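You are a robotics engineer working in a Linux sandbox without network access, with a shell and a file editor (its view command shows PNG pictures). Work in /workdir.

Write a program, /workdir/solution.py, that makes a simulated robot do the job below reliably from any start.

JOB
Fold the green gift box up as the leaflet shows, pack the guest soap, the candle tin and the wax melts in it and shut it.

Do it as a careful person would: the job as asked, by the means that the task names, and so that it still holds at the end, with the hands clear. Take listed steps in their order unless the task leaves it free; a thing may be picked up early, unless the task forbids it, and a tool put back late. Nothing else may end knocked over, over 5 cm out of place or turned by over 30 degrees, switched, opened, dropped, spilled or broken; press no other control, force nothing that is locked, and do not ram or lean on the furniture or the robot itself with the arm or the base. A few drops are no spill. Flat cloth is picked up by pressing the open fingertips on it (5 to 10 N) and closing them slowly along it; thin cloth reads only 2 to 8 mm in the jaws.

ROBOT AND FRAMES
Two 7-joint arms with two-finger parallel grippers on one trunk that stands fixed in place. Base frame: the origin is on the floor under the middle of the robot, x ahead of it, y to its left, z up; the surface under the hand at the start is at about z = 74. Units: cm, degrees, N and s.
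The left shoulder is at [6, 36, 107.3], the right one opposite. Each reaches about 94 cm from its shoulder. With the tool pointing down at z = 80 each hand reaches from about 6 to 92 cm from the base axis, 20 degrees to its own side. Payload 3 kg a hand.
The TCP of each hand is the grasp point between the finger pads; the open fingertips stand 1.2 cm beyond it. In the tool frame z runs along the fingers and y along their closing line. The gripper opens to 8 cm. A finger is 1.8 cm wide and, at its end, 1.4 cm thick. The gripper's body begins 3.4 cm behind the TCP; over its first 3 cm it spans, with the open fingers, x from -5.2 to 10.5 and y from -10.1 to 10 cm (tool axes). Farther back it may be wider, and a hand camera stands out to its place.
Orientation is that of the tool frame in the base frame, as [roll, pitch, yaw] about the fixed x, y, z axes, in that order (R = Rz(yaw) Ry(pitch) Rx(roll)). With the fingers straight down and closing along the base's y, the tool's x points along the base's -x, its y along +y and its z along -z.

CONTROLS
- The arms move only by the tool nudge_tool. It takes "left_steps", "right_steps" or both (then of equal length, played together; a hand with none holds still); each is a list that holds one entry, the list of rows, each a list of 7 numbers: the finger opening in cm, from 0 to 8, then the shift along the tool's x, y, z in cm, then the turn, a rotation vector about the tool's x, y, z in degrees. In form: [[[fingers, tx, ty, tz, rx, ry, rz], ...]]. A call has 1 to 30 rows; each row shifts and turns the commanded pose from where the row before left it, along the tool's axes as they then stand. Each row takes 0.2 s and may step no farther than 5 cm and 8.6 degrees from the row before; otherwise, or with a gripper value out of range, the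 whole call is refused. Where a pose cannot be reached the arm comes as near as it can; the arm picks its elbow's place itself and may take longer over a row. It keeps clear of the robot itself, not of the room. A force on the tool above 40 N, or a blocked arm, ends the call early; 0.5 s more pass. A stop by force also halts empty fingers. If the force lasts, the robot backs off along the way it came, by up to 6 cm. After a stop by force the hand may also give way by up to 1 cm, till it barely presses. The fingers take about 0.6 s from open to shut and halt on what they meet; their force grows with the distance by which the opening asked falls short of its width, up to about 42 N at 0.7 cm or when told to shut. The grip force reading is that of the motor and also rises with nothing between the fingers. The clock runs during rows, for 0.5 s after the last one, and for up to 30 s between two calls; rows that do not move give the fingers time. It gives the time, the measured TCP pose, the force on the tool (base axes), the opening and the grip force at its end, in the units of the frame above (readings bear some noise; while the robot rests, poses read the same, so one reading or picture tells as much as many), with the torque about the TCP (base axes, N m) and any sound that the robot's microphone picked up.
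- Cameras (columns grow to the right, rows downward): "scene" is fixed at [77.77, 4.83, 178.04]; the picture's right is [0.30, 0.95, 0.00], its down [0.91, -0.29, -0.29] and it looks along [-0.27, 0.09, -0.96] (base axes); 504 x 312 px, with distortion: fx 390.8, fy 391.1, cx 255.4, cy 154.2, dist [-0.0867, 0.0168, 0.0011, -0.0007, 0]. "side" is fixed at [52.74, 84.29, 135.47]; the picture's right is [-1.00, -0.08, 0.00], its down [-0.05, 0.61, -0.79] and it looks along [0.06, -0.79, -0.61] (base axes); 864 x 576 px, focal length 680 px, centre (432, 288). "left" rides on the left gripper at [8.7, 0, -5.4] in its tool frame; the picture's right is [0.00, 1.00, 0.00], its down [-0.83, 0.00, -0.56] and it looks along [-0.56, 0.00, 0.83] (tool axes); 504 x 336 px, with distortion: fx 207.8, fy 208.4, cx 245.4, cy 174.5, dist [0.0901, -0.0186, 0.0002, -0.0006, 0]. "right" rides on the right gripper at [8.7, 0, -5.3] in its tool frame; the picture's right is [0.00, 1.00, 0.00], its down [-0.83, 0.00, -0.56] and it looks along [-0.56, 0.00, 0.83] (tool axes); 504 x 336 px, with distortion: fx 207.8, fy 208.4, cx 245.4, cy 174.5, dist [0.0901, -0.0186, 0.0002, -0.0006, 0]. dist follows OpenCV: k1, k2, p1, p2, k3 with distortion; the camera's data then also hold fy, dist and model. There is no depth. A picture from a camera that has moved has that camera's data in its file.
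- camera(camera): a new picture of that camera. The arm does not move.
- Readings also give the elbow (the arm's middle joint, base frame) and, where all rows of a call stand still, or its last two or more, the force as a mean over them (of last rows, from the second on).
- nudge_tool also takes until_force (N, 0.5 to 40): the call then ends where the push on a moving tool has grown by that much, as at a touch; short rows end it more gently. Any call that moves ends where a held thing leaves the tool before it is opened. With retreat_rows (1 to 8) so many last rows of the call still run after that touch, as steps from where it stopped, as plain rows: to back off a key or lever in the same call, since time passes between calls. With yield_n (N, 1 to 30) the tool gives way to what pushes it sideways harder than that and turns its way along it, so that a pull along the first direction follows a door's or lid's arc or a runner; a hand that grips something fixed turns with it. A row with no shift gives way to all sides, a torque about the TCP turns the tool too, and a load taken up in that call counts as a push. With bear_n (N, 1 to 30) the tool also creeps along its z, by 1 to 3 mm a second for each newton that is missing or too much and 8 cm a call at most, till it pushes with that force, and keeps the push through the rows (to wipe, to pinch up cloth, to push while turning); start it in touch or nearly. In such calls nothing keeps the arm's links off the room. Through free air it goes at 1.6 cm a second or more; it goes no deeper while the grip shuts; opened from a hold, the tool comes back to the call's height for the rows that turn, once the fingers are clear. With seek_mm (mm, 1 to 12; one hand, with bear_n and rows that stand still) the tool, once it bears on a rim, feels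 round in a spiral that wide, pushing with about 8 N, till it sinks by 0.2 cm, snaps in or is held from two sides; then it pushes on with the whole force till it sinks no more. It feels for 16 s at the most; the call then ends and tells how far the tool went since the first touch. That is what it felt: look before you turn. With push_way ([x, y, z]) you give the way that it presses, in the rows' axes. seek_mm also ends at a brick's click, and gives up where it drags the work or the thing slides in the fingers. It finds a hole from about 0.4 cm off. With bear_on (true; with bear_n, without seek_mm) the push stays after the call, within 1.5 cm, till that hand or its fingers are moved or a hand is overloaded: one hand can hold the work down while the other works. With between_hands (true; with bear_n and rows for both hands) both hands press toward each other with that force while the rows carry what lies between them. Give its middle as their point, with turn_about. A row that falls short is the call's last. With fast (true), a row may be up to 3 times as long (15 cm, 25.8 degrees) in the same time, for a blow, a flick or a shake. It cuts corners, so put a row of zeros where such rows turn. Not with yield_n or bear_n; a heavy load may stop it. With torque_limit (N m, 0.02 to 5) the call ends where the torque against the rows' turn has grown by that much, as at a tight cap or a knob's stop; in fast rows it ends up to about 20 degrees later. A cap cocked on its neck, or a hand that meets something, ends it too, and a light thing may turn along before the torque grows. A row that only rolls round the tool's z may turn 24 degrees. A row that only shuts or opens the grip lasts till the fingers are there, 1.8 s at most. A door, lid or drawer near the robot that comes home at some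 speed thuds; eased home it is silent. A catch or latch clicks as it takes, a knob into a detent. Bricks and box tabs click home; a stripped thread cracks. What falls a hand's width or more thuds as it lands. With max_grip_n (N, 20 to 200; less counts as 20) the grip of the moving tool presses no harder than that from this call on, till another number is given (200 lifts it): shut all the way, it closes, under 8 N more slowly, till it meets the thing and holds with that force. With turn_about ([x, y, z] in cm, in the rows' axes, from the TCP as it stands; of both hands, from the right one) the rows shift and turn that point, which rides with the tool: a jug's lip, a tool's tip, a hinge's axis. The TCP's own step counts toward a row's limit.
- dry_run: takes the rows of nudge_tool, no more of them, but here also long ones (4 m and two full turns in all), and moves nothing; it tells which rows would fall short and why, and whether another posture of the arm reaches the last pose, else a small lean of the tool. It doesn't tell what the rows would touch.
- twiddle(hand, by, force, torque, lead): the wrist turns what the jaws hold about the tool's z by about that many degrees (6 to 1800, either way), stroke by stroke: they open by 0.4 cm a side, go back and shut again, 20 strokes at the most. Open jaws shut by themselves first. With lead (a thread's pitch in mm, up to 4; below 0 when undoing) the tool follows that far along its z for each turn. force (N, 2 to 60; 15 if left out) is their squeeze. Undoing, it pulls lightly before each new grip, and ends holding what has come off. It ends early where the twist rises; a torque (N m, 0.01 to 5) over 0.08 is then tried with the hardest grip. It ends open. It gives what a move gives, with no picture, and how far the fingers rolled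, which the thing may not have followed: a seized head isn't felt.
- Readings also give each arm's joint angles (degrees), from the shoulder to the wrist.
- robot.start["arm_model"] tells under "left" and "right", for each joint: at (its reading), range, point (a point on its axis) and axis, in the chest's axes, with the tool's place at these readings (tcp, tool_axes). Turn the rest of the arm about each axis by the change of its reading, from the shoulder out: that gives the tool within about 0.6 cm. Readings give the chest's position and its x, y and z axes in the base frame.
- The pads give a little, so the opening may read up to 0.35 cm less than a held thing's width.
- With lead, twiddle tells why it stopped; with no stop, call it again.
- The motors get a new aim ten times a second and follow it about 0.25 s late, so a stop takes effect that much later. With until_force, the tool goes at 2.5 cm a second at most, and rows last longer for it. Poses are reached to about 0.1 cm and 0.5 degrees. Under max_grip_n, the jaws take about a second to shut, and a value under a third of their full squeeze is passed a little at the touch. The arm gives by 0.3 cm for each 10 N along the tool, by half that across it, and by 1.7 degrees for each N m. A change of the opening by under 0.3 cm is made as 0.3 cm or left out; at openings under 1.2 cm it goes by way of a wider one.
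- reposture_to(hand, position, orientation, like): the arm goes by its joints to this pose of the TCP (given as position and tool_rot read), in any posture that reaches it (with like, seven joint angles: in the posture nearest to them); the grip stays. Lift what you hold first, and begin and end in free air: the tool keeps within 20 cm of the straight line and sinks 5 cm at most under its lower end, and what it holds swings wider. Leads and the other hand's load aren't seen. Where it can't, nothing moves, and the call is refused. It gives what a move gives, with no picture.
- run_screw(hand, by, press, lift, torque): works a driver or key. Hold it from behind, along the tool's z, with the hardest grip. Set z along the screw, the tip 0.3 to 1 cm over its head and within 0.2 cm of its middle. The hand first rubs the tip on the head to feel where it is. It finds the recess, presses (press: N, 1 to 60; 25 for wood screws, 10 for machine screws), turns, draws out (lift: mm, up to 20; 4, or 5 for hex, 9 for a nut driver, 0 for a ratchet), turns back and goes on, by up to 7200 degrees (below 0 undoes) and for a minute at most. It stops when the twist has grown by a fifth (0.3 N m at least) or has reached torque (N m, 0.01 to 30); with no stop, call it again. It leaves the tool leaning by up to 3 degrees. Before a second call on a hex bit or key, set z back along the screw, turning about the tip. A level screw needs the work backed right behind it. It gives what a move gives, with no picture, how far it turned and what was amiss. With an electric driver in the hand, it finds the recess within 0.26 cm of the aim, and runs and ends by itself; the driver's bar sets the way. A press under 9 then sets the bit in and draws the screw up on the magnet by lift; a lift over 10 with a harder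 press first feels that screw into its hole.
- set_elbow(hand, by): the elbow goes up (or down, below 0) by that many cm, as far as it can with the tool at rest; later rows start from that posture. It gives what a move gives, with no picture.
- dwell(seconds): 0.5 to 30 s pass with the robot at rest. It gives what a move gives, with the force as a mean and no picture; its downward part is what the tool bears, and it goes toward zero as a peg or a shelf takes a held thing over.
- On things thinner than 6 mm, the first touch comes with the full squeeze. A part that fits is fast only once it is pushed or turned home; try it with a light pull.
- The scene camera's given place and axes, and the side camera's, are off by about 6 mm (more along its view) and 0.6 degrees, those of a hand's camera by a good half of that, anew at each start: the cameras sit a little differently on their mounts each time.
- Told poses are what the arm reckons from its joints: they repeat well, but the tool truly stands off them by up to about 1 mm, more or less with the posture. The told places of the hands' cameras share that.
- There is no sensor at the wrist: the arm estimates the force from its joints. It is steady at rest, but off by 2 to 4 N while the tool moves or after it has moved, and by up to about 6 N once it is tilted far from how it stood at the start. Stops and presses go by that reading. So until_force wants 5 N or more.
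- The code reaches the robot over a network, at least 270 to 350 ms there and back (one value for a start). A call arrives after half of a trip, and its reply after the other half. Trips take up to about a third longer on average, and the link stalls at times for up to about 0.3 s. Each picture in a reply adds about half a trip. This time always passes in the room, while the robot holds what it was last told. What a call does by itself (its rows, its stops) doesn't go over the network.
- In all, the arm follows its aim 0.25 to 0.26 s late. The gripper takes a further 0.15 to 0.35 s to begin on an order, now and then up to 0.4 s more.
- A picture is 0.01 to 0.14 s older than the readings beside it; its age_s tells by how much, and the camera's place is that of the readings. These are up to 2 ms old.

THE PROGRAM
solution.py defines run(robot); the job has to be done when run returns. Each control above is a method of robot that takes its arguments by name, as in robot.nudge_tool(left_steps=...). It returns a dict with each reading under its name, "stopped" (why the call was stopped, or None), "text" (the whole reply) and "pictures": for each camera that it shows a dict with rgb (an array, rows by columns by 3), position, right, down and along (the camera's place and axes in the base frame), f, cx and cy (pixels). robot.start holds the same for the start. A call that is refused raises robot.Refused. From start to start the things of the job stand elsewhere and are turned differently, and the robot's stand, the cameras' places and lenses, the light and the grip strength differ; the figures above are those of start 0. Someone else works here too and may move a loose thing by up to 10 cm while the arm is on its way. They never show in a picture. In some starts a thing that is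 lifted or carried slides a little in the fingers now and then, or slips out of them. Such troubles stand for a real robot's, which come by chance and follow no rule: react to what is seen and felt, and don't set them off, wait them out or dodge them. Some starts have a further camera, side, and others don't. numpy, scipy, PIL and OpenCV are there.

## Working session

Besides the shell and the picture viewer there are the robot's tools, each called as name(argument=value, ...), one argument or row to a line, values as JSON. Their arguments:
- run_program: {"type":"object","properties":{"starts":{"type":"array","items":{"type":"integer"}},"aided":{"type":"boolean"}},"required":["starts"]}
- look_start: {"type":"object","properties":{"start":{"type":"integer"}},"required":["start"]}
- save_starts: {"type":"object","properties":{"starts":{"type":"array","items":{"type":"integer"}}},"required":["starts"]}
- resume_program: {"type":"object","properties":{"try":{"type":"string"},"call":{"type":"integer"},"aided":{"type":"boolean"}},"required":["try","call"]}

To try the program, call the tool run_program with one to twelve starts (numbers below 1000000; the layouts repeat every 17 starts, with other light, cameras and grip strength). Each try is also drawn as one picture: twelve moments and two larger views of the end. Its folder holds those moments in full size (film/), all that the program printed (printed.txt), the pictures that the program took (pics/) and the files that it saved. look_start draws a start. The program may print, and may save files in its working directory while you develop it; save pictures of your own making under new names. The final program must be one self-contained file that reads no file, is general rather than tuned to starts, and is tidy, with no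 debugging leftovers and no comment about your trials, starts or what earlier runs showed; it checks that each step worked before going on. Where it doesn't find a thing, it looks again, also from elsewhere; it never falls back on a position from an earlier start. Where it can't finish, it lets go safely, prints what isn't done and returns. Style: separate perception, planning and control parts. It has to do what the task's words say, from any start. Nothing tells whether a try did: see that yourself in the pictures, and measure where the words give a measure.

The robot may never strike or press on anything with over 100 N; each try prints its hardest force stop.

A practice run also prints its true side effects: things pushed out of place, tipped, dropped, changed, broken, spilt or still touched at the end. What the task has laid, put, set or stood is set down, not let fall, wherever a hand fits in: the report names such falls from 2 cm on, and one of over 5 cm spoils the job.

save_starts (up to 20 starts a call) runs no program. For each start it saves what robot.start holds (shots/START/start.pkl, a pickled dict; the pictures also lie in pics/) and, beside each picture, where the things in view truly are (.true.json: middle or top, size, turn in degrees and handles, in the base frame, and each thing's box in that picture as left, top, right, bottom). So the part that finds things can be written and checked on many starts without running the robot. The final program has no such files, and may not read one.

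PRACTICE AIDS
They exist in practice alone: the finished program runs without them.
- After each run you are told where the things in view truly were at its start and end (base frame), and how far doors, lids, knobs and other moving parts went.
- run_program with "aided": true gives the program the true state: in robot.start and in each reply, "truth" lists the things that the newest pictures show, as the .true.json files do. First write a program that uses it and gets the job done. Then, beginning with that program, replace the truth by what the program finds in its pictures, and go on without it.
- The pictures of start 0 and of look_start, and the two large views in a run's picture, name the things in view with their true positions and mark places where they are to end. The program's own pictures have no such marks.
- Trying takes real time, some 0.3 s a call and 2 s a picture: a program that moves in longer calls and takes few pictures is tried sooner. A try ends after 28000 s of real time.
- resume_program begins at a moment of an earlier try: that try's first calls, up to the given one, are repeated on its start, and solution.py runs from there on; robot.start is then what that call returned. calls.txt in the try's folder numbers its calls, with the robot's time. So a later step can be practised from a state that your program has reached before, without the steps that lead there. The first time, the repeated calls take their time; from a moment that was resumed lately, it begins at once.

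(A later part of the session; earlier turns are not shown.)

```bash
cd /workdir && ls && ls src dev runs | head -150 && wc -l src/* && cat build.sh show.sh q.sh lock.sh
```

```text
__pycache__
brief.sh
build.sh
dev
geo0.py
grid.py
last.sh
lock.sh
ortho.py
pics
q.sh
runs
shots
show.sh
solution.py
src
src_bak1
start0
tabs.sh
v
dev:
P.py
S.py
base.py
chroma.py
clear.py
comp.py
e1.py
e10.py
e11.py
e12.py
e13.py
e14.py
e15.py
e16.py
e17.py
e2.py
e3.py
e4.py
e5.py
e6.py
e7.py
e8.py
e9.py
ed.py
guard.py
guard2.py
iksim.py
itemmos.py
kin.py
kinsim.py
lay.pkl
lay.py
leaf.py
load.py
mos.py
orth17.py
pack.py
sk.py
t_box.py
t_col.py
t_ear.py
t_false.py
t_items.py
t_lay.py
t_near.py
t_place.py
t_plan.py
t_post.py
t_start.py
t_tin.py
t_tw.py
v_fit.py
v_items.py
v_pic.py
x_click.py
x_roll.py

runs:
002_start6
003_start0
004_start6
005_start6
006_start6
007_start6
008_start6
009_start6
010_start6
011_start6
012_start6
013_start6
014_start6
015_start6
016_start6
017_start6
018_start9
019_start6
020_start6
021_start6
022_start6
023_start6
024_start6
025_start6
026_start6
027_start6
028_start6
029_start6
030_start6
031_start6
032_start6
033_start6
034_start6
035_start6
036_start6
037_start6
038_start6
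039_start6
040_start6
041_start6
042_start6
043_start6
044_start6
045_start6
046_start6
047_start6
048_start6
049_start6
050_start6
051_start6
052_start6
053_start6
054_start6
055_start6
056_start6
057_start6
058_start6
059_start6
060_start6
061_start6
062_start6
063_start6
064_start6
065_start6
066_start6
067_start6
068_start6
069_start6
070_start6
071_start6
072_start6
073_start6
074_start6
075_start6
076_start6
077_start6
078_start6
079_start6
081_start13
081_start6
081_start8
082_start13
082_start6
082_start8
083_start13
083_start8
084_start13
084_start8
085_start8
086_start13
086_start9
  223 src/0_head.py
  303 src/1_perception.py
  195 src/3_planning.py
  214 src/4_arms.py
  520 src/5_skills.py
  306 src/6_job.py
   83 src/dev_log.py
   59 src/dev_run.py
    9 src/t1.py
 1912 total
# sh build.sh [run:call ...] [extra.py]: dev build, optionally with the states saved at those calls (chosen by the clock)
cd /workdir
cat src/0_head.py src/1_perception.py src/3_planning.py src/4_arms.py src/5_skills.py src/6_job.py src/dev_log.py > solution.py
python3 - "$@" >> solution.py <<'P'
import sys,glob,pickle,re
S={}; extra=''
for a in sys.argv[1:]:
    if a.endswith('.py'): extra+=open(a).read(); continue
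    r,n=a.split(':'); d=glob.glob('runs/%s'%r)[0]
    s=pickle.load(open(d+'/state%s.pkl'%n,'rb'))
    s['mounts']={h:m.tolist() for h,m in s['mounts'].items()}; s['cal']=any(s['mounts']['left']); s['edge']=float(s['edge']); s['grips']={h:float(g) for h,g in s['grips'].items()}
    S[int(re.search(r'#%s t=(\d+)'%n,open(d+'/log.txt').read()).group(1))]=s
print('STATES=%r'%S); print(extra)
P
python3 -m py_compile solution.py
# sh show.sh run_start [regex] [width]: lines of a run's log
d=/workdir/runs/$1; [ -d $d ] || d=$(ls -d /workdir/runs/$1_*)
grep -E "${2:-^(==|SEEN|ITEMS|STOP|SETB|MOVED|HEARD|OFF|SHORT|ELBOW|REFUSED|END|Trace|  |[A-Za-z]*Error)}" $d/log.txt | sed -E 's/\. /,/g; s/  +/ /g; s/\[ /[/g; s/\.\]/]/g; s/ \]/]/g; s/ ([FN](BE|FE|w))=(8[6-9]|9[0-3])//g; s/ ([FN]S|FW)=(89|90)//g; s/the commanded p.*#/#/; s/-0,/0,/g' | cut -c1-${3:-170}
# sh q.sh run from to [l|r]: joint angles per call
sed 's/, /,/g' runs/$1/q.txt | awk -v a=$2 -v b=$3 -v h=${4:-l} '$1>=a && $1<=b {s=(h=="l")?$3" "$5:$6" "$7" "$8; if (s!=p) print $1,substr($2,1,1),s; p=s}' | paste - - -
# sh lock.sh run: compact view of the lock steps
sed -n '/== lock the front wall/,/== crease the back/p' runs/$1/log.txt | grep -E "${2:-^(over|\(|centred|tabs|seated|HEARD|STOP|==|SEEN)}" | sed -E 's/\. /,/g; s/  +/ /g; s/ l\[[^]]*\] F\[[^]]*\] g[0-9.]+//; s/ ([FN](BE|FE|w|S)|F|L|BW)=-?[0-9]+//g; s/\[ /[/g; s/\.\]/]/g; s/ \]/]/g; s/ \[[0-9.]+, ([0-9.-]+)\] -?[0-9.]+ [0-9]+ #/ y\1 #/' | cut -c1-120
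```

```bash
cd /workdir && cat src/0_head.py src/4_arms.py
```

```text
"""Fold the green gift box, pack the soap, the tin and the wax melts in it and shut it.

Lengths are in cm, angles in degrees, forces in N. The box's frame has its origin on the table under
the middle of the floor panel, u across the blank (away from the robot), v toward the lid, z up.
"""
import math
import re
from collections import namedtuple
from contextlib import suppress
from functools import partial

import cv2
import numpy as np
from scipy import ndimage
from scipy.optimize import least_squares
from scipy.spatial.transform import Rotation

# ---------------------------------------------------------------------------------------------
# Geometry
# ---------------------------------------------------------------------------------------------

U, V, UP = np.eye(3)
DOWN = -UP
HANDS = {'left': 1, 'right': -1}  # the side of the box, along v, on which each hand works
TIP = 1.2                         # fingertips beyond the TCP
HALF_FINGER = 0.9                 # half a finger's width
FINGER = 1.35                     # a fingertip's thickness
OPEN = 8.0
WRIST_RANGE = (-65, 195)          # of the right hand; the left one's is its mirror image
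TABLE = 74.0

Pose = namedtuple('Pose', 'p R grip')


def sin(deg):
    return math.sin(math.radians(deg))


def cos(deg):
    return math.cos(math.radians(deg))


def wrapped(angle, period=360):
    return (angle + period / 2) % period - period / 2


def unit(v):
    v = np.asarray(v, float)
    return v / np.linalg.norm(v, axis=-1, keepdims=True)


def turn(axis, deg):
    return cv2.Rodrigues(unit(axis) * math.radians(deg))[0]


def tool_axes(z, x):
    """Orientation with the fingers along z and the camera toward x."""
    z = unit(z)
    x = unit(np.asarray(x, float) - z * np.dot(x, z))
    return np.stack([x, np.cross(z, x), z], axis=1)


def lengthwise(lean=0.0):
    """Jaws closing along v, camera toward the robot, fingers leaning toward +v."""
    return tool_axes([0, sin(lean), -cos(lean)], -U)


def crosswise(hand, lean=0.0):
    """Jaws closing along u, wrist and camera leaning out to the hand's own side."""
    side = HANDS[hand]
    return tool_axes([0, -side * sin(lean), -cos(lean)], side * V)


def wrist_angle(hand, R):
    """How far the hand is turned about the vertical, within the range of its wrist."""
    middle = -HANDS[hand] * np.mean(WRIST_RANGE)
    return middle + wrapped(math.degrees(math.atan2(-R[1, 0], -R[0, 0])) - middle)


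def shifted(pose, by):
    return pose._replace(p=pose.p + by)


class Frame:
    """A level frame on the table."""

    def __init__(self, x, y, yaw):
        self.origin = np.array([x, y, TABLE], float)
        self.yaw = float(yaw)
        self.R = turn(UP, yaw)

    def point(self, local):
        return self.origin + np.asarray(local, float) @ self.R.T

    def way(self, local):
        return np.asarray(local, float) @ self.R.T

    def local(self, point):
        return (np.asarray(point, float) - self.origin) @ self.R

    def offset(self, u, v, yaw=0.0):
        return Frame(*self.point((u, v, 0))[:2], self.yaw + yaw)

    def distance(self, other):
        return np.linalg.norm(other.origin - self.origin)

    def pose(self, at, axes, grip, tool_point=(0, 0, TIP)):
        """The pose that puts a point of the tool at a point of this frame."""
        R = self.R @ axes
        return Pose(self.point(at) - R @ np.asarray(tool_point, float), R, grip)


# ---------------------------------------------------------------------------------------------
# The things of the job
# ---------------------------------------------------------------------------------------------

CARD = 0.3
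SIDE_HINGE, END_HINGE, WALL = 8.15, 8.65, 5.0
EAR_HINGE = 8.33
LID, FLAP = 16.31, 4.14
FLAP_HINGE = END_HINGE + WALL + LID
WING_HINGE, WING, WING_MIDDLE = 7.71, 4.19, 23.3

Panel = namedtuple('Panel', 'parent hinge outward corners')


def blank_panels():
    """The convex panels of the flat blank, parents first, each with the hinge that it turns on."""

    def strip(inner, half_inner, outer, half_outer):
        return [(-half_inner, inner), (half_inner, inner), (half_outer, outer), (-half_outer, outer)]

    panels = {
        'floor': (None, (0, 0), V, strip(-END_HINGE, SIDE_HINGE, END_HINGE, SIDE_HINGE)),
        'front wall': ('floor', (0, -END_HINGE), -V, strip(-END_HINGE, SIDE_HINGE, -13.65, SIDE_HINGE)),
        'wall top': ('front wall', (0, -13.65), -V, strip(-13.65, 7.85, -14.31, 7.85)),
        'inner wall': ('wall top', (0, -14.31), -V, strip(-14.31, 7.85, -19.25, 7.6)),
        'back wall': ('floor', (0, END_HINGE), V, strip(END_HINGE, SIDE_HINGE, 13.65, SIDE_HINGE)),
        'lid': ('back wall', (0, 13.65), V, strip(13.65, WING_HINGE, FLAP_HINGE, WING_HINGE)),
        'flap': ('lid', (0, FLAP_HINGE), V, strip(FLAP_HINGE, 7.15, FLAP_HINGE + FLAP, 6.0))}
    for name, side in SIDES.items():
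        def mirrored(*corners):
            return [(side * u, v) for u, v in corners]
        panels[name + ' side'] = ('floor', (side * SIDE_HINGE, 0), side * U, mirrored(
            (SIDE_HINGE, -EAR_HINGE), (13.15, -EAR_HINGE), (13.15, EAR_HINGE), (SIDE_HINGE, EAR_HINGE)))
        for ear, tip in ((' front ear', -14.25), (' back ear', 14.0)):
            end = np.sign(tip)
            panels[name + ear] = (name + ' side', (0, end * EAR_HINGE), end * V, mirrored(
                (8.45, end * EAR_HINGE), (13.0, end * EAR_HINGE), (13.0, tip - 2 * end), (12.0, tip), (8.45, tip)))
        panels[name + ' wing'] = ('lid', (side * WING_HINGE, 0), side * U, mirrored(
            (WING_HINGE, 14.3), (9.3, 14.9), (10.8, 16.5), (11.9, 19.0), (11.9, 27.7), (WING_HINGE, 29.3)))
    return {name: Panel(parent, np.r_[hinge, 0.0], outward, np.c_[corners, np.zeros(len(corners))])
            for name, (parent, hinge, outward, corners) in panels.items()}


SIDES = {'far': 1, 'near': -1}
PANELS = blank_panels()


def both(panel):
    return [side + ' ' + panel for side in SIDES]


LOCKED_BY_TABS = ['front wall', 'inner wall', *both('side'), *both('front ear')]


class Box(Frame):
    """Where the box lies, and the angle of each hinge that has been creased (0 flat, 90 square)."""

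    def __init__(self, x, y, yaw, angles=(), locked=False):
        super().__init__(x, y, yaw)
        self.angles, self.locked = dict(angles), locked

    def __getitem__(self, hinge):
        hinge = 'inner wall' if hinge == 'wall top' else hinge  # the two creases of the roll-over move alike
        return 89.5 if self.locked and hinge in LOCKED_BY_TABS else self.angles.get(hinge, 0.0)

    def folded(self, angles):
        return Box(*self.origin[:2], self.yaw, {**self.angles, **angles}, self.locked)

    def at(self, x, y, yaw):
        return Box(x, y, yaw, self.angles, self.locked)

    def with_tabs_in(self):
        free = {hinge: angle for hinge, angle in self.angles.items() if hinge not in LOCKED_BY_TABS}
        return Box(*self.origin[:2], self.yaw, free, True)

    def surrounds(self, frame):
        return self.locked and abs(self.local(frame.origin)).max() < SIDE_HINGE

    def floor_under(self, frame):
        return CARD * self.surrounds(frame)

    def placements(self):
        """For each panel, the turn and the shift from the flat blank into the base frame."""
        placed = {None: (self.R, self.origin + CARD / 2 * UP)}
        for name, panel in PANELS.items():
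            R, t = placed[panel.parent]
            fold = turn(np.cross(panel.outward, UP), self[name])
            placed[name] = (R @ fold, t + R @ (panel.hinge - fold @ panel.hinge))
        return [placed[name] for name in PANELS]


GOAL = 6.8  # half the square within the box that the wings and the flap leave free

Kind = namedtuple('Kind', 'length width height round red contrast')  # contrast: of its rim, in warmth
ITEMS = {'guest soap': Kind(7.0, 4.6, 2.2, False, False, 0.05),
         'candle tin': Kind(5.2, 5.2, 2.2, True, False, 0.12),
         'wax melts': Kind(5.6, 3.8, 2.0, False, True, 0.3)}

LEAFLET_WIDTH, LEAFLET_DEPTH, LEAFLET_HEIGHT, LEAFLET_LEAN = 42.0, 19.3, 26.5, 27.0

RING = np.array([(cos(angle), sin(angle), 0) for angle in np.arange(5.625, 360, 11.25)])


def rim_of(kind, margin=0.0):
    """Points round an item's foot, in its own frame."""
    ring = RING if kind.round else RING / abs(RING).max(axis=1, keepdims=True)
    return ring * [kind.length / 2 + margin, kind.width / 2 + margin, 0]


def rim_normals(kind):
    return RING if kind.round else np.sign(RING) * (abs(RING) == abs(RING).max(axis=1, keepdims=True))


# ---------------------------------------------------------------------------------------------
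# Control: the arms
# ---------------------------------------------------------------------------------------------

class Setback(Exception):
    """A step did not go as planned; the job looks again and repeats it."""


class Unfinished(Exception):
    """The job cannot go on."""


class Linkage:
    """One arm's joints: which posture suits a pose, and how far the arm gives under a load."""

    STIFFNESS = np.array([1550, 1550, 1550, 1550, 500, 300, 50.0])  # N m / rad

    def __init__(self, start, hand):
        model = start['arm_model'][hand]
        chest, axes = np.array(start['chest position']), np.array(start['chest axes'])
        self.hand, self.side = hand, HANDS[hand]
        self.zero, self.range = np.array(model['at']), np.array(model['range'])
        self.points = np.array(model['point']) @ axes + chest
        self.axes = np.array([unit(a) for a in np.array(model['axis']) @ axes])
        self.tcp = np.array(model['tcp']) @ axes + chest
        self.tool = (np.array(model['tool_axes']) @ axes).T

    def chain(self, joints):
        """The TCP, the tool's axes, and a point and the axis of each joint."""
        R, t, points, axes = np.eye(3), np.zeros(3), [], []
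        for point, axis, angle in zip(self.points, self.axes, np.array(joints) - self.zero):
            points.append(R @ point + t)
            axes.append(R @ axis)
            joint = turn(axis, angle)
            t = t + R @ (point - joint @ point)
            R = R @ joint
        return R @ self.tcp + t, R @ self.tool, np.array(points), np.array(axes)

    def posture(self, pose, twist=None):
        """Joint angles for a pose with the elbow up, where it is clear of the room. Unless the upper
        arm's twist is given, the elbow goes a little inward as the arm reaches down."""

        def miss(joints):
            tcp, tool, _, _ = self.chain(joints)
            wanted = np.interp(joints[1], [0, 25], [0, -28]) if twist is None else twist
            return np.r_[tcp - pose.p, 20 * (tool - pose.R).ravel(), 0.1 * (joints[2] - wanted)]

        x, y, _ = pose.p - self.points[0]
        heading = math.degrees(math.atan2(-self.side * y, x))
        seed = [heading, 15, 0, 125, 20, 45, heading + self.side * wrist_angle(self.hand, pose.R)]
        return least_squares(miss, np.clip(seed, *(self.range + [1, -1]).T), bounds=self.range.T, max_nfev=25).x

    def give(self, joints, wrench):
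        """Shift (cm) and turn (rad) of the TCP under a force and a torque (N m)."""
        tcp, _, points, axes = self.chain(joints)
        jacobian = np.vstack([np.cross(axes, tcp - points).T / 100, axes.T])
        motion = jacobian @ (jacobian.T @ wrench / self.STIFFNESS)
        return 100 * motion[:3], motion[3:]


class Arms:
    """Moves both hands through poses of the base frame and keeps their latest readings."""

    MAX_ROWS = 30

    def __init__(self, robot):
        self.robot = robot
        self.readings = robot.start
        self.linkage = {hand: Linkage(robot.start, hand) for hand in HANDS}
        self.aim = {hand: self.pose(hand) for hand in HANDS}
        self.clicks = 0

    def pose(self, hand):
        R = Rotation.from_euler('xyz', self.readings[hand + '_tool_rot'], degrees=True).as_matrix()
        return Pose(np.array(self.readings[hand + '_position']), R, min(OPEN, max(0.0, self.width(hand))))

    def where(self, hand, tool_point=(0, 0, TIP)):
        pose = self.pose(hand)
        return pose.p + pose.R @ np.asarray(tool_point, float)

    def force(self, hand):
        return np.array(self.readings[hand + '_contact_force'])

    def width(self, hand):
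        return self.readings[hand + '_grip_width']

    def laden(self):
        """Whether the right hand has shut on something thicker than card."""
        return self.aim['right'].grip == 0 and self.width('right') > 1.8

    def joints(self, hand):
        return self.readings[hand + '_joint angles']

    def loaded(self, hand, pose, loads):
        """The aim that brings the tool to a pose while it bears the loads, as (tool point, force)."""
        wrench = sum(np.r_[force, np.cross(pose.R @ np.asarray(point) / 100, force)] for point, force in loads)
        shift, twist = self.linkage[hand].give(self.joints(hand), wrench)
        return Pose(pose.p - shift, Rotation.from_rotvec(-twist).as_matrix() @ pose.R, pose.grip)

    def move(self, ways, step=4.0, swing=7.5, elbow_up=False, **options):
        """Take each hand through its poses, at most step cm and swing degrees a row; tells whether it
        stopped at a touch. An arm that runs out of reach raises its elbow, once, and goes on."""
        paths = {hand: self._path(hand, way, step, swing) for hand, way in ways.items()}
        rows, laden = max(len(path) for path in paths.values()), self.laden()
        paths = {hand: path + path[-1:] * (rows - len(path)) for hand, path in paths.items()}
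        for first in range(0, rows, self.MAX_ROWS):
            stop = self._nudge({hand: path[first:first + self.MAX_ROWS] for hand, path in paths.items()}, options)
            if not stop:
                continue
            if 'until_force' in options and 'as was asked' in stop:
                return True
            stuck = [hand for hand in paths if hand + ' hand out of reach' in stop and not elbow_up]
            if not stuck and (laden or 'left the tool' not in stop):
                raise Setback(stop)
            for hand in stuck:
                self.readings = self.robot.set_elbow(hand=hand, by=20)
                self._adopt(hand)
            row = min(first + int(re.search(r'row (\d+)', stop).group(1)), rows) - 1
            return self.move({hand: path[row:] for hand, path in paths.items()}, step, swing, elbow_up or bool(stuck), **options)
        return False

    def settle(self):
        """Bring hands that stand off their aim onto it."""
        ways = {}
        for hand, aim in self.aim.items():
            pose = self.pose(hand)
            off = Rotation.from_matrix(pose.R @ aim.R.T).magnitude()
            astray = np.linalg.norm(pose.p - aim.p) > 0.15 or off > 0.012
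            if astray and np.linalg.norm(self.force(hand)) < 5:
                ways[hand] = [aim]
                self._adopt(hand)
        if ways:
            self.move(ways)

    def reach(self, ways, **options):
        self.move(ways, **options)
        self.settle()

    def swing(self, hand, pose, twist=None):
        """Go by the joints, through free air, into the usual posture for a pose."""
        try:
            self.readings = self.robot.reposture_to(
                hand=hand, position=pose.p.tolist(), like=self.linkage[hand].posture(pose, twist).tolist(),
                orientation=Rotation.from_matrix(pose.R).as_euler('xyz', degrees=True).tolist())
        except self.robot.Refused as why:
            log('REFUSED %s %s' % (hand, why))  #D
            self.move({hand: [pose]})
        self._adopt(hand)
        if self.readings['stopped']:
            raise Setback(self.readings['stopped'])

    def stand(self, ways, twists=None):
        """Go through free air, and take up each arm's usual posture at the end of its way."""
        self.move(ways)
        for hand in ways:
            twist = twists[hand] if twists else None
            if abs(self.linkage[hand].posture(self.aim[hand], twist) - self.joints(hand)).max() > 15:
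                self.swing(hand, self.aim[hand], twist)

    def lift(self, by, *hands):
        self.move({hand: [shifted(self.aim[hand], by * UP)] for hand in hands})

    def grip(self, hand, opening, **options):
        self.move({hand: [self.aim[hand]._replace(grip=opening)] * 4}, **options)

    def bear(self, hand, force, grip=None, keep=False):
        """Press straight down with a force; with keep, go on pressing while the other hand works."""
        aim = self.aim[hand] if grip is None else self.aim[hand]._replace(grip=grip)
        options = {'bear_on': True} if keep else {}
        self.move({hand: [aim] * 6}, bear_n=force, push_way=(aim.R.T @ DOWN).tolist(), **options)

    def touch(self, hand, depth=2.5):
        """Go down until the fingers meet something; tells whether they did."""
        return self.move({hand: [shifted(self.aim[hand], depth * DOWN)]}, step=0.25, until_force=5)

    def picture(self, camera):
        return self.robot.camera(camera=camera)['pictures'][camera]

    def _adopt(self, hand):
        self.aim[hand] = self.pose(hand)._replace(grip=self.aim[hand].grip)

    def _path(self, hand, way, step, swing):
        path, start = [], self.aim[hand]
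        for goal in way:
            yaw = wrist_angle(hand, goal.R) - wrist_angle(hand, start.R)
            tilt = Rotation.from_matrix(start.R.T @ turn(UP, -yaw) @ goal.R).as_rotvec()
            rows = max(1, math.ceil(np.linalg.norm(goal.p - start.p) / step),
                       math.ceil(np.linalg.norm(np.degrees(start.R @ tilt) + yaw * UP) / swing))
            for part in np.arange(1, rows + 1) / rows:
                R = turn(UP, yaw * part) @ start.R @ Rotation.from_rotvec(tilt * part).as_matrix()
                path.append(Pose(start.p + (goal.p - start.p) * part, R, goal.grip))
            start = goal
        return path

    def _nudge(self, paths, options):
        steps = {}
        for hand, path in paths.items():
            rows = []
            for pose in path:
                last = self.aim[hand]
                twist = Rotation.from_matrix(last.R.T @ pose.R).as_rotvec(degrees=True)
                rows.append([float(pose.grip), *(last.R.T @ (pose.p - last.p)).tolist(), *twist.tolist()])
                self.aim[hand] = pose
            steps[hand + '_steps'] = [rows]
        self.readings = self.robot.nudge_tool(**steps, **options)
        self.clicks += str(self.readings.get('heard', '')).count('click')
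        short = [f'{key}: {why}' for key, why in self.readings.items() if 'out of reach' in key]
        stop = self.readings['stopped'] or ', '.join(short)
        if stop or 'bear_n' in options:
            for hand in paths:
                self._adopt(hand)
        return stop
```

```bash
cd /workdir && cat src/5_skills.py | head -c 29000
```

```text
# ---------------------------------------------------------------------------------------------
# Control: folding
# ---------------------------------------------------------------------------------------------

class Flap:
    """A panel on the rim of the blank, with the hand that folds it by its outer finger."""

    def __init__(self, arms, box, name, hand, hinge, outward, camera, width, lean=0.0, gain=1.0, binding=20):
        self.arms, self.hand, self.width, self.lean, self.gain = arms, hand, width, lean, gain
        self.angle, self.standing = box[name], box[name] > 55
        self.binding = binding  # N cm that the crease resists with when it is folded right over
        self.hinge = box.point([*hinge, 0])
        self.outward, self.camera = box.way(outward), box.way(camera)
        self.outer = np.sign(np.cross(DOWN, self.camera) @ self.outward)
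        self.corner = HALF_FINGER if lean else 0.0
        self.straddle = width + 1.2

    def pad(self, grip):
        """The lower edge of the outer finger's pad, in the tool frame."""
        return np.array([self.corner, self.outer * grip / 2, TIP])

    def pose(self, out, up, roll=0.0, grip=OPEN, inward=0.0, down=0.0, hold=0.0):
        """The aim for the pad's edge, measured from the hinge, as it pushes inward and down and
        the inner finger holds the blank down."""
        R = turn(np.cross(self.outward, UP), roll) @ tool_axes(
            DOWN * cos(self.lean) - self.camera * sin(self.lean), self.camera)
        pad = self.pad(grip)
        inner = [self.corner, -self.outer * (grip / 2 + 1.15), TIP]
        finger_give = inward / 60 if grip < OPEN else 0.0
        at = self.hinge + self.outward * (out - finger_give) + UP * up
        loads = [(pad, self.outward * inward + UP * down), (inner, UP * hold)]
        return self.arms.loaded(self.hand, Pose(at - R @ pad, R, grip), loads)

    def thrust(self, angle):
        """The force that the hand bears along the panel."""
        angle *= self.gain
        return self.arms.force(self.hand) @ (self.outward * cos(angle) + UP * sin(angle))

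    def scooped(self, angle, thrust):
        """The pad wedged against the panel's cut edge, carrying it up by friction."""
        angle *= self.gain
        slant = angle - math.degrees(math.asin(min(1.9 * angle, 25) / self.width / thrust))
        up = 0.18 + self.width * sin(angle) - CARD / 2 * cos(angle)
        roll = math.degrees(math.asin((up - 0.33) / 9.15))
        out = self.width * cos(angle) + CARD / 2 * sin(angle)
        return self.pose(out, up, roll, OPEN, thrust * cos(slant), thrust * sin(slant), 5)

    def bent(self, angle, pushing=True, clear=0.0):
        """The pad pushing the panel, once it stands off the table, to an angle."""
        moment = np.interp(angle, [20, 60, 138, 143], [24, 18, 18, self.binding]) if pushing else 0.0
        if angle <= 90:
            out = self.width * cos(angle) + CARD / 2 * sin(angle) + clear
            up = CARD / 2 + self.width * sin(angle) - CARD / 2 * cos(angle) - 0.9
            roll = np.interp(angle, [25, 70], [-3, 0])
            return self.pose(out, up, roll, self.straddle, moment / self.width / sin(angle), 2 * pushing)
        reach = self.width - 0.9
        out = reach * cos(angle) + CARD / 2 * sin(angle)
        up = CARD / 2 + reach * sin(angle) - CARD / 2 * cos(angle)
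        return self.pose(out, up, 0, self.straddle, moment / reach * sin(angle), -moment / reach * cos(angle))

    def start(self):
        """The angle at which the pad takes the panel up for bending."""
        return min(self.angle, 85) if self.standing else 18


def facing_flaps(arms, box, panel, hinge, width, middle, binding, twists=None):
    """Two panels across the blank from each other, with a hand brought over each."""
    flaps = [Flap(arms, box, name, hand, (side * hinge, middle + 2.3 * side), side * U, side * V, width, 24, 1, binding)
             for name, (hand, side) in zip(both(panel), HANDS.items())]
    arms.move({hand: [arms.aim[hand]._replace(R=box.R @ crosswise(hand, 24))] for hand in HANDS})
    arms.stand({hand: [box.pose((8 * side, middle + 7 * side, 15), crosswise(hand, 24), OPEN)]
                for hand, side in HANDS.items()}, twists)
    return flaps


def wings(arms, box):
    return facing_flaps(arms, box, 'wing', WING_HINGE, WING, WING_MIDDLE, 20)


def sides(arms, box):
    return facing_flaps(arms, box, 'side', SIDE_HINGE, WALL, -2, 55, {'left': 60, 'right': 5})


def lid_flap(arms, box):
    return Flap(arms, box, 'flap', 'left', (0, FLAP_HINGE), V, -U, FLAP)


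def ends(arms, box):
    return [lid_flap(arms, box), Flap(arms, box, 'inner wall', 'right', (0, -14.1), -V, -U, 5.0, gain=1.2)]


def scoop(arms, flaps, thrust):
    """Break the creases of two opposite panels that lie flat, by squeezing their cut edges."""

    def together(way, **options):
        arms.move({flap.hand: way(flap) for flap in flaps}, **options)

    together(lambda f: [f.pose(f.width + 0.85, 9, -4), f.pose(f.width + 0.85, 3, -4)])
    arms.settle()
    together(lambda f: [f.pose(f.width + 0.85, 0.8, -4)], step=1)
    together(lambda f: [f.pose(f.width + 0.85, -0.1, -4, down=3)], step=0.3)
    for flap in flaps:
        flap.hinge[2] += np.clip(arms.where(flap.hand, flap.pad(OPEN))[2] - 0.05 - flap.hinge[2], -0.2, 0.3)
    log('table', [f.hinge[2] for f in flaps])  #D
    together(lambda f: [f.pose(f.width + 0.85, 0.03, -4, down=4), f.pose(f.width, 0.03, -4, down=4),
                    f.pose(f.width, 0.03, -4, inward=8, down=4)], step=0.3)
    together(lambda f: [f.pose(f.width, 0.03, -1.7, OPEN, 8, 3, 3), f.pose(f.width, 0.03, -1.7, OPEN, thrust, 2, 6)],
         step=0.3, swing=1)
    asked = thrust + np.clip(thrust - np.mean([f.thrust(0) for f in flaps]), -4, 8)
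    together(lambda f: [f.pose(f.width, 0.03, -1.7, OPEN, asked, 2, 6)])
    log('squeezed %.1f' % asked)  #D
    for angle in range(6, 43, 6):
        together(lambda f: [f.scooped(angle - 3, asked), f.scooped(angle, asked)])
        felt = [f.thrust(angle) for f in flaps]
        log('scoop %d %.1f %.1f %.1f' % (angle, asked, *felt))  #D
        if min(felt) < 10 and angle <= 30:
            raise Setback('a finger slid off the edge of its panel')
        asked = np.clip(asked + 0.5 * (thrust - np.mean(felt) - angle / 30), thrust - 8, thrust + 9)
    together(lambda f: [f.pose(f.width + 0.85, f.width * sin(42 * f.gain), 12), f.pose(f.width + 0.85, 8)], step=0.8)
    log('scooped')  #D


def straddle(arms, flaps):
    """Put each hand's outer finger against the cut edge of its panel, scooped or standing."""

    def above(flap):
        out, up = (flap.width * cos(flap.start()) + 2.5, 6) if flap.standing else (flap.width + 1, 3)
        return [flap.pose(out, height, 0, flap.straddle) for height in (9, up)]

    arms.reach({f.hand: above(f) for f in flaps})
    arms.move({f.hand: [f.bent(f.start(), False, clear=2.3 if f.standing else 1), f.bent(f.start(), False)]
               for f in flaps}, step=0.7)


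def bend(arms, flap, angle):
    """Fold a straddled panel over to an angle, and come back with it."""
    arms.move({flap.hand: [flap.bent(a) for a in [*np.arange(flap.start(), angle - 2, 5), angle]]}, step=1)
    log('bent')  #D
    if angle > 140:
        wanted = flap.bent(angle, pushing=False)
        short = np.clip(arms.pose(flap.hand).p[2] - wanted.p[2], 0, 0.4)
        arms.move({flap.hand: [shifted(arms.aim[flap.hand], 1.3 * short * DOWN)] * 2}, step=0.2)
        log('short %.2f' % short)  #D
    arms.move({flap.hand: [flap.bent(a, False) for a in [*np.arange(angle, 92, -8), 90]]}, step=1)
    flap.standing = True


def bend_pair(arms, flaps, angle, enough):
    """Fold two opposite panels in turn; the idle hand keeps the blank from sliding."""
    straddle(arms, flaps)
    for flap, idle in zip(flaps, flaps[::-1]):
        if flap.angle < enough:
            if idle.standing:
                arms.move({idle.hand: [idle.pose(CARD / 2, idle.width - 3.6, 0, idle.straddle)]}, step=0.7)
            bend(arms, flap, angle)
    arms.move({f.hand: [f.pose(3, f.width - 1.5, 0, f.straddle), f.pose(3, 10, 0, f.straddle)] for f in flaps}, step=1)
    log('released')  #D


def hold_down(arms, box, hand, v, force):
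    """Pin the blank to the table with the open fingers."""
    arms.reach({hand: [box.pose((0, v, z), lengthwise(), OPEN) for z in (10, 2.3)]})
    if not arms.touch(hand, 3):
        raise Setback('the %s hand did not meet the blank' % hand)
    arms.bear(hand, force, keep=True)


def fold_ear(arms, box, hand, side):
    """Swing an ear round into the box and squeeze it against its side wall."""
    end, wide = HANDS[hand], 6.5

    def pad(inward, beyond, grip=wide, z=3.5):
        at = (side * (SIDE_HINGE - inward + grip / 2), end * (EAR_HINGE + beyond), z + 0.34)
        return box.pose(at, crosswise(hand, 22), grip, (-HALF_FINGER, 0, TIP))

    def swung(angle, reach=4.4):
        lag = np.interp(angle, [60, 110], [1.3, 0])
        return pad(reach * sin(angle) - CARD / 2 * cos(angle) - lag, reach * cos(angle) + CARD / 2 * sin(angle))

    arms.reach({hand: [pad(-4.6, 4.2, z=7.3), pad(-4.6, 4.2, z=6.2)]})
    arms.move({hand: [pad(-4.6, 4.2)] + [swung(a) for a in range(10, 121, 10)] + [pad(3.3, -4)]}, step=1)
    arms.move({hand: [pad(1.05, -4, 1.2)] * 4}, step=0.4)
    log('ear squeezed')  #D
    arms.move({hand: [pad(3.6, -4)] * 3 + [swung(a) for a in (120, 100, 80, 65)]}, step=1)
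    arms.lift(6, hand)


def fold_ears(arms, box, hand, ear, enough):
    """Turn a pair of ears in with one hand while the other pins the blank."""
    other, v = ('right', -11) if hand == 'left' else ('left', 12.5)
    arms.stand({hand: [box.pose((0, 18 * HANDS[hand], 16), crosswise(hand, 10), OPEN)]}, {'left': -40, 'right': None})
    hold_down(arms, box, other, v, 15)
    for name in ('near', 'far'):
        if box[name + ' ' + ear] < enough:
            fold_ear(arms, box, hand, SIDES[name])


def raise_front(arms, box):
    """With the floor pinned, lift the front panels by their scooped end to crease the front wall."""

    def outer_pad(v, z, lean):
        return box.pose((0, v, z), lengthwise(lean), 6.0, (0, -3, TIP))

    hold_down(arms, box, 'left', 9, 20)
    arms.reach({'right': [outer_pad(-20, 9, 14), outer_pad(-20, 2.5, 14)]})
    arms.move({'right': [outer_pad(*w) for w in (
        (-20, 0.6, 14), (-18.3, 0.6, 14), (-17.3, 1.4, 18), (-16, 2.8, 22), (-14.5, 4.3, 22),
        (-13, 5.5, 22), (-11, 6.8, 22), (-8.7, 7.5, 22))]}, step=0.5)
    log('front up')  #D
    arms.move({'right': [outer_pad(-15, 7.5, 22), outer_pad(-18, 12, 12)]}, step=1)


def press_back_ears(arms, box):
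    """Pin the box by the tops of its back ears, which also draws both sides upright."""

    def tips(z, grip):
        return box.pose((0, 8.6, z), crosswise('left', 12), grip)

    arms.stand({'left': [box.pose((0, 14, 18), crosswise('left'), OPEN)]})
    arms.reach({'left': [tips(11, OPEN), tips(6.8, OPEN)]})
    arms.move({'left': [tips(5.5, OPEN), tips(5.2, 7.5), tips(4.9, 7.0)]}, step=0.3)
    for grip in (7.0, 6.2, 5.4):
        arms.bear('left', 15, grip, keep=True)
        log('ears pressed')  #D


def front_jaws(box, z, grip, v=-8.3):
    """The right hand's jaws astride the finished front wall."""
    return box.pose((0, v, z), lengthwise(), grip)


def roll_front(arms, box):
    """Push the front wall up and roll the inner wall over the ears and down behind it. The finger
    first presses close to the wall's top, so that both creases of the roll-over take their share."""

    def pad(side, v, z, lean, grip):
        return box.pose((0, v, z), lengthwise(lean), grip, (0, side * grip / 2, TIP))

    inner, outer = partial(pad, 1), partial(pad, -1)
    if box['inner wall'] < 40:
        arms.reach({'right': [inner(-17, 12, 20, 5.3), inner(-17.5, 6.8, 20, 5.3)]})
        arms.move({'right': [inner(-9.5, 6.8, 20, 5.3), inner(-7.2, 6.6, 20, 5.3)]}, step=0.6)
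        log('over')  #D
        arms.move({'right': [inner(-6.9, z, 20, 5.3) for z in (5.3, 4.4, 4.4)]}, step=0.25)
    else:
        arms.reach({'right': [outer(-14, 10, 20, OPEN), outer(-14, 3.7, 20, OPEN)]})
        arms.move({'right': [outer(-9.2, 3.7, 20, OPEN)] + [outer(-9.3, 3.7, 20, 3.0)] * 4}, step=0.5)
    log('(pressed')  #D
    for place in ((-6.6, 4.1, 10, 3.4), (-6.2, 3.9, 0, 2.8), (-5.4, 3, 0, 3.5), (-5.6, 1.8, 0, 3.3),
                  (-6.4, 1.4, 0, 2.4), (-7.2, 1.4, 0, 1.6)):
        arms.move({'right': [inner(*place)] * 2}, step=0.4)
        log(str(place))  #D


def click_tabs(arms, box):
    """Shut the jaws on the front wall, which brings its tabs over their slots; then bear on it with
    the palm while the jaws slacken and only guide it."""
    level = box.local(arms.where('right'))[1]
    arms.move({'right': [front_jaws(box, 1.5, 1.6, level)] + [front_jaws(box, 1.5, 0.0, level)] * 4}, step=0.4)
    log('centred')  #D
    for force in (18, 24, 30, 30):
        for push, grip in ((5, 1.25), (5, 0.0), (force, 0.0), (force, 1.25)):
            arms.bear('right', push, grip)
            log('tabs %d %.1f' % (push, grip))  #D
        if arms.clicks >= 2:
            arms.bear('right', 22, 1.6)
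            log('seated')  #D
            break
    arms.grip('right', OPEN)


def pinch_front(arms, box):
    """Hold the box by its front wall."""
    arms.reach({'right': [front_jaws(box, 12, 3.5), front_jaws(box, 6.5, 3.5)]})
    arms.move({'right': [front_jaws(box, 1.3, 3.5)] + [front_jaws(box, 1.3, 0.0)] * 4}, step=1)
    log('front pinched')  #D


def lock_front(arms, box):
    """Stand the front wall up, roll it over the ears and click its two tabs home."""
    press_back_ears(arms, box)
    roll_front(arms, box)
    arms.lift(8, 'left')
    click_tabs(arms, box)


def crease_flap(arms, box, angle):
    flap = lid_flap(arms, box)
    straddle(arms, [flap])
    bend(arms, flap, angle)
    arms.move({'left': [flap.pose(3.4, 2.4, 0, flap.straddle)]}, step=1)
    log('flap creased')  #D


def lift_lid(arms, box, fold):
    """Lift the lid by its flap, which rests at the angle fold, to crease the back wall."""

    def jaws(rise, grip, beyond=0.0):
        def way(angle):
            return np.array([0, cos(angle), sin(angle)])
        at = END_HINGE * V + CARD / 2 * UP + (WALL + LID) * way(rise) + (2.2 + beyond) * way(rise + fold)
        return box.pose(at, lengthwise(rise + fold - 90), grip)

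    arms.reach({'left': [jaws(0, 4.0, 4), jaws(0, 4.0)]}, step=1)
    arms.grip('left', 0.0)
    log('flap pinched')  #D
    arms.move({'left': [jaws(rise, 0.0) for rise in range(4, 61, 4)]}, step=1.5)
    log('lifted')  #D
    arms.move({'left': [jaws(rise, 0.0) for rise in range(56, 23, -4)]}, step=1.5)
    arms.move({'left': [jaws(24, 4.0)] * 3 + [jaws(24, 4.0, 7)]})
    log('lid let go')  #D


def behind_lid(box, v, z):
    return box.pose((0, v, z), crosswise('left', 32), OPEN, (-HALF_FINGER, 0, TIP))


def pushing_lid(box, rise):
    """The left fingertips behind the lid while it rises with the back wall."""
    reach = np.interp(rise, [30, 90], [20, 17.5])
    return behind_lid(box, END_HINGE + reach * cos(rise), CARD / 2 + reach * sin(rise))


def raise_back(arms, box):
    """Push the lid from behind until the back wall stands, and let it spring back."""
    arms.reach({'left': [behind_lid(box, 37, 20), behind_lid(box, 37, 5)]})
    arms.move({'left': [behind_lid(box, 28.5, 3.4)]}, step=1)
    arms.move({'left': [pushing_lid(box, rise) for rise in range(10, 101, 5)]}, step=1.5)
    log('back up')  #D
    arms.move({'left': [pushing_lid(box, rise) for rise in range(95, 29, -5)]}, step=2)
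    log('back let go')  #D


def crease_back(arms, box):
    """Crease the lid's flap, lift the lid by it and crease the back wall; the front wall is held."""
    pinch_front(arms, box)
    fold = box['flap']
    if fold < 45:
        crease_flap(arms, box, 120)
        fold = 62
    if box['back wall'] < 4:
        lift_lid(arms, box, fold)
    raise_back(arms, box)
    arms.move({'left': [behind_lid(box, 36, 12)]})
    arms.grip('right', 4)


def on_lid(angle, reach, off=0.0):
    """A point on the outside of the lid, which stands at an angle to the upright back wall."""
    off += CARD / 2
    return np.array([0, END_HINGE - reach * sin(angle) + off * cos(angle),
                     CARD / 2 + WALL + reach * cos(angle) + off * sin(angle)])


def cradle(box, angle, twist=90):
    """One left fingertip on the lid; as the lid comes down, the other backs up the back wall."""
    span, at = 7.1, on_lid(angle, 6.5 + 2.5 * cos(twist))
    lean = min(32, math.degrees(math.acos((END_HINGE + CARD / 2 - at[1]) / span)))
    at += (on_lid(angle, 0, FINGER * sin(twist)) - on_lid(angle, 0)) * max(0, sin(90 - angle - lean))
    return box.pose(at - U * span / 2 * cos(twist), crosswise('left', lean) @ turn(UP, -twist), span,
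                    (-HALF_FINGER * cos(twist), -span / 2, TIP))


def before_lid(box, v, z, edge):
    """The upper (-1) or lower (1) edge of the right fingertips, which come from the box's front."""
    return box.pose((0, v, z), crosswise('right', 38), OPEN, (edge * HALF_FINGER, 0, TIP))


def press_lid(arms, box):
    """Press home a lid that has its wings and its flap in the box."""
    arms.stand({'right': [before_lid(box, -10, 14, 1)]})
    arms.reach({'right': [before_lid(box, -6, 11, 1)]})
    arms.move({'right': [before_lid(box, -6.5, 5.15, 1)] * 2}, step=0.3, until_force=20)
    arms.lift(3, 'right')


def shut_lid(arms, box):
    """Swing the lid over with the left hand; the right holds the box, then tucks the flap in."""
    front = partial(before_lid, box)

    def both_fingers(angle, reach):
        return box.pose(on_lid(angle, reach), crosswise('left', 32), 7.1, (-HALF_FINGER, 0, TIP))

    arms.stand({'left': [behind_lid(box, 37, 27)], 'right': [front(-14, 15, 1)]})
    arms.reach({'left': [behind_lid(box, 37, 9), behind_lid(box, 28, 7)], 'right': [front(-8.5, 8, 1)]})
    arms.move({'right': [front(-8.5, 6.3, 1)]}, step=0.7)
    if not arms.touch('right', 1.8):
        raise Setback('the right hand did not meet the front wall')
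    arms.bear('right', 16, keep=True)
    arms.move({'left': [pushing_lid(box, rise) for rise in range(30, 91, 5)]}, step=1.5)
    arms.move({'left': [both_fingers(angle, np.interp(angle, [20, 42], [12, 9])) for angle in range(6, 43, 4)]}, step=1)
    log('lid 42')  #D
    arms.move({'left': [cradle(box, 42, twist) for twist in range(6, 91, 6)]}, step=1)
    log('pivoted')  #D
    arms.reach({'right': [front(-8.8, 6.2, 1), front(-14.5, 8.2, -1), front(-14.5, 10.2, -1)]}, step=0.7)
    log('hold off')  #D
    arms.move({'left': [cradle(box, angle) for angle in range(45, 73, 3)]}, step=0.4)
    log('lid 72')  #D
    for v, z in ((-11.5, 10.2), (-10.2, 9.4), (-9.3, 7.9), (-8.2, 7.4), (-7.2, 6.9)):
        arms.move({'right': [front(v, z, -1)]}, step=0.4)
        log('tuck')  #D
    arms.move({'left': [cradle(box, 79)], 'right': [front(-7.45, 6.8, -1)]}, step=0.15)
    log('lid 79')  #D
    arms.move({'right': [front(-12, 7.5, -1)]}, step=1)
    log('off')  #D
    arms.move({'left': [cradle(box, 85)]}, step=0.2, until_force=18)
    log('lid 85')  #D
    arms.move({'right': [front(-12, 10, 1), front(-6.5, 10, 1), front(-6.5, 8.3, 1)]}, step=1.5)
    arms.move({'right': [front(-6.5, 5.6, 1)]}, step=0.25, until_force=12)
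    log('lid 90')  #D
    arms.move({'left': [shifted(arms.aim['left'], box.way(way)) for way in (0.6 * V + UP, 2 * V + 8 * UP)]}, step=1)
    arms.move({'right': [front(-6.5, 5.15, 1)] * 2}, step=0.2, until_force=20)
    log('pressed')  #D
    arms.lift(3, 'right')


# ---------------------------------------------------------------------------------------------
# Control: carrying
# ---------------------------------------------------------------------------------------------

def cross_over(arms, pose):
    """Take the right hand up, and over everything on the table, to above a pose."""
    for start in (arms.aim['right'], pose):
        rise = TABLE + OVER_ALL + TIP - start.p[2]
        if start is pose or rise > 3:
            arms.swing('right', shifted(start, rise * UP))


def drag(arms, box, goal):
    """Slide the flat blank along the table with the left fingertips."""
    aside = Frame(goal.origin[0], min(goal.origin[1], box.origin[1]) - 28, 0)
    cross_over(arms, aside.pose((0, 0, 0), lengthwise(), OPEN))
    hold_down(arms, box, 'left', 6, 12)
    start, slip = arms.aim['left'], 1.1
    shift = slip * (goal.point(6 * V) - box.point(6 * V))
    twist = np.clip(slip * wrapped(goal.yaw - box.yaw), -50, 50)
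    way = [Pose(start.p + part * shift, turn(UP, part * twist) @ start.R, OPEN) for part in (0.02, 0.06, 1)]
    arms.move({'left': way}, step=0.8, swing=2, bear_n=12)
    log('dragged')  #D


def hover(arms, grasp, z):
    """Bring the open right hand over an item, from above everything else if it has far to go."""
    aim, goal = arms.aim['right'], grasp.pose(z, grasp.opening)
    if np.linalg.norm((goal.p - aim.p)[:2]) > 5 or abs(wrist_angle('right', goal.R) - wrist_angle('right', aim.R)) > 20:
        cross_over(arms, goal)
    arms.reach({'right': [goal]}, step=3)


def holds(arms, name):
    return arms.laden() and abs(arms.width('right') - ITEMS[name].width) < 0.6


def pick(arms, grasp, floor):
    """Come down round an item and grip it gently."""
    z = floor + GRASP_HEIGHT
    if arms.move({'right': [grasp.pose(z, grasp.opening)]}, step=0.5, until_force=8):
        raise Setback('the fingers came down on something')
    arms.move({'right': [grasp.pose(z)] * 7}, max_grip_n=20)
    log('gripped')  #D
    if not holds(arms, grasp.name):
        raise Setback('the %s is not squarely in the jaws' % grasp.name)


def carry(arms, name, route):
    arms.move({'right': route[:1]}, step=1)
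    arms.reach({'right': route[1:]}, step=2, swing=6)
    log('carried')  #D
    if not holds(arms, name):
        raise Setback('the %s slipped out of the jaws' % name)


def put(arms, grasp, floor):
    """Lower the held item until it stands, and let it go."""
    z = floor + GRASP_HEIGHT
    arms.move({'right': [grasp.pose(z - 0.4)]}, step=0.3, until_force=6)
    log('down')  #D
    if arms.where('right')[2] > TABLE + z + 1.2:
        raise Setback('the %s came down on something' % grasp.name)
    opening = ITEMS[grasp.name].width + 0.9
    arms.grip('right', opening)
    arms.move({'right': [grasp.pose(OVER_WALLS + 1, opening)]}, step=1.5)


# ---------------------------------------------------------------------------------------------
# Control: standing back
# ---------------------------------------------------------------------------------------------

def let_go(arms):
    """Set down whatever item is held, let go of the card and draw the fingers straight back."""
    if arms.laden():
        with suppress(Setback):
            arms.touch('right', max(0.3, arms.where('right')[2] - TABLE - 0.5))
        with suppress(Setback):
            arms.grip('right', min(OPEN, arms.width('right') + 1))
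    else:
        for hand in HANDS:
            with suppress(Setback):
                if 0.15 < arms.width(hand) < 4.2:
                    arms.grip(hand, OPEN)
    for hand in reversed(HANDS):
        with suppress(Setback):
            if arms.where(hand)[2] < TABLE + 12:
                arms.move({hand: [shifted(arms.aim[hand], -5 * arms.aim[hand].R[:, 2])]}, step=1.5)


def stand_back(arms, frame, views):
    """Draw the hands up and apart along a frame's v, and then to their places for looking."""
    if frame.local(arms.where('right'))[1] < -24:
        cross_over(arms, views['right'])
    ways = {}
    for hand, view in views.items():
        aim, side = arms.aim[hand], HANDS[hand]
        _, out, up = frame.local(view.p) - frame.local(aim.p)
        ways[hand] = [shifted(aim, frame.way((0, side * np.clip(side * by, 0, 9), max(0, up)))) for by in (0, out)]
    arms.move(ways, max_grip_n=200)
    arms.swing('right', views['right'])
    arms.stand({hand: [view] for hand, view in views.items()})
```

```bash
cd /workdir && cat src/5_skills.py | tail -c +29001
```

```text
(no output)
```

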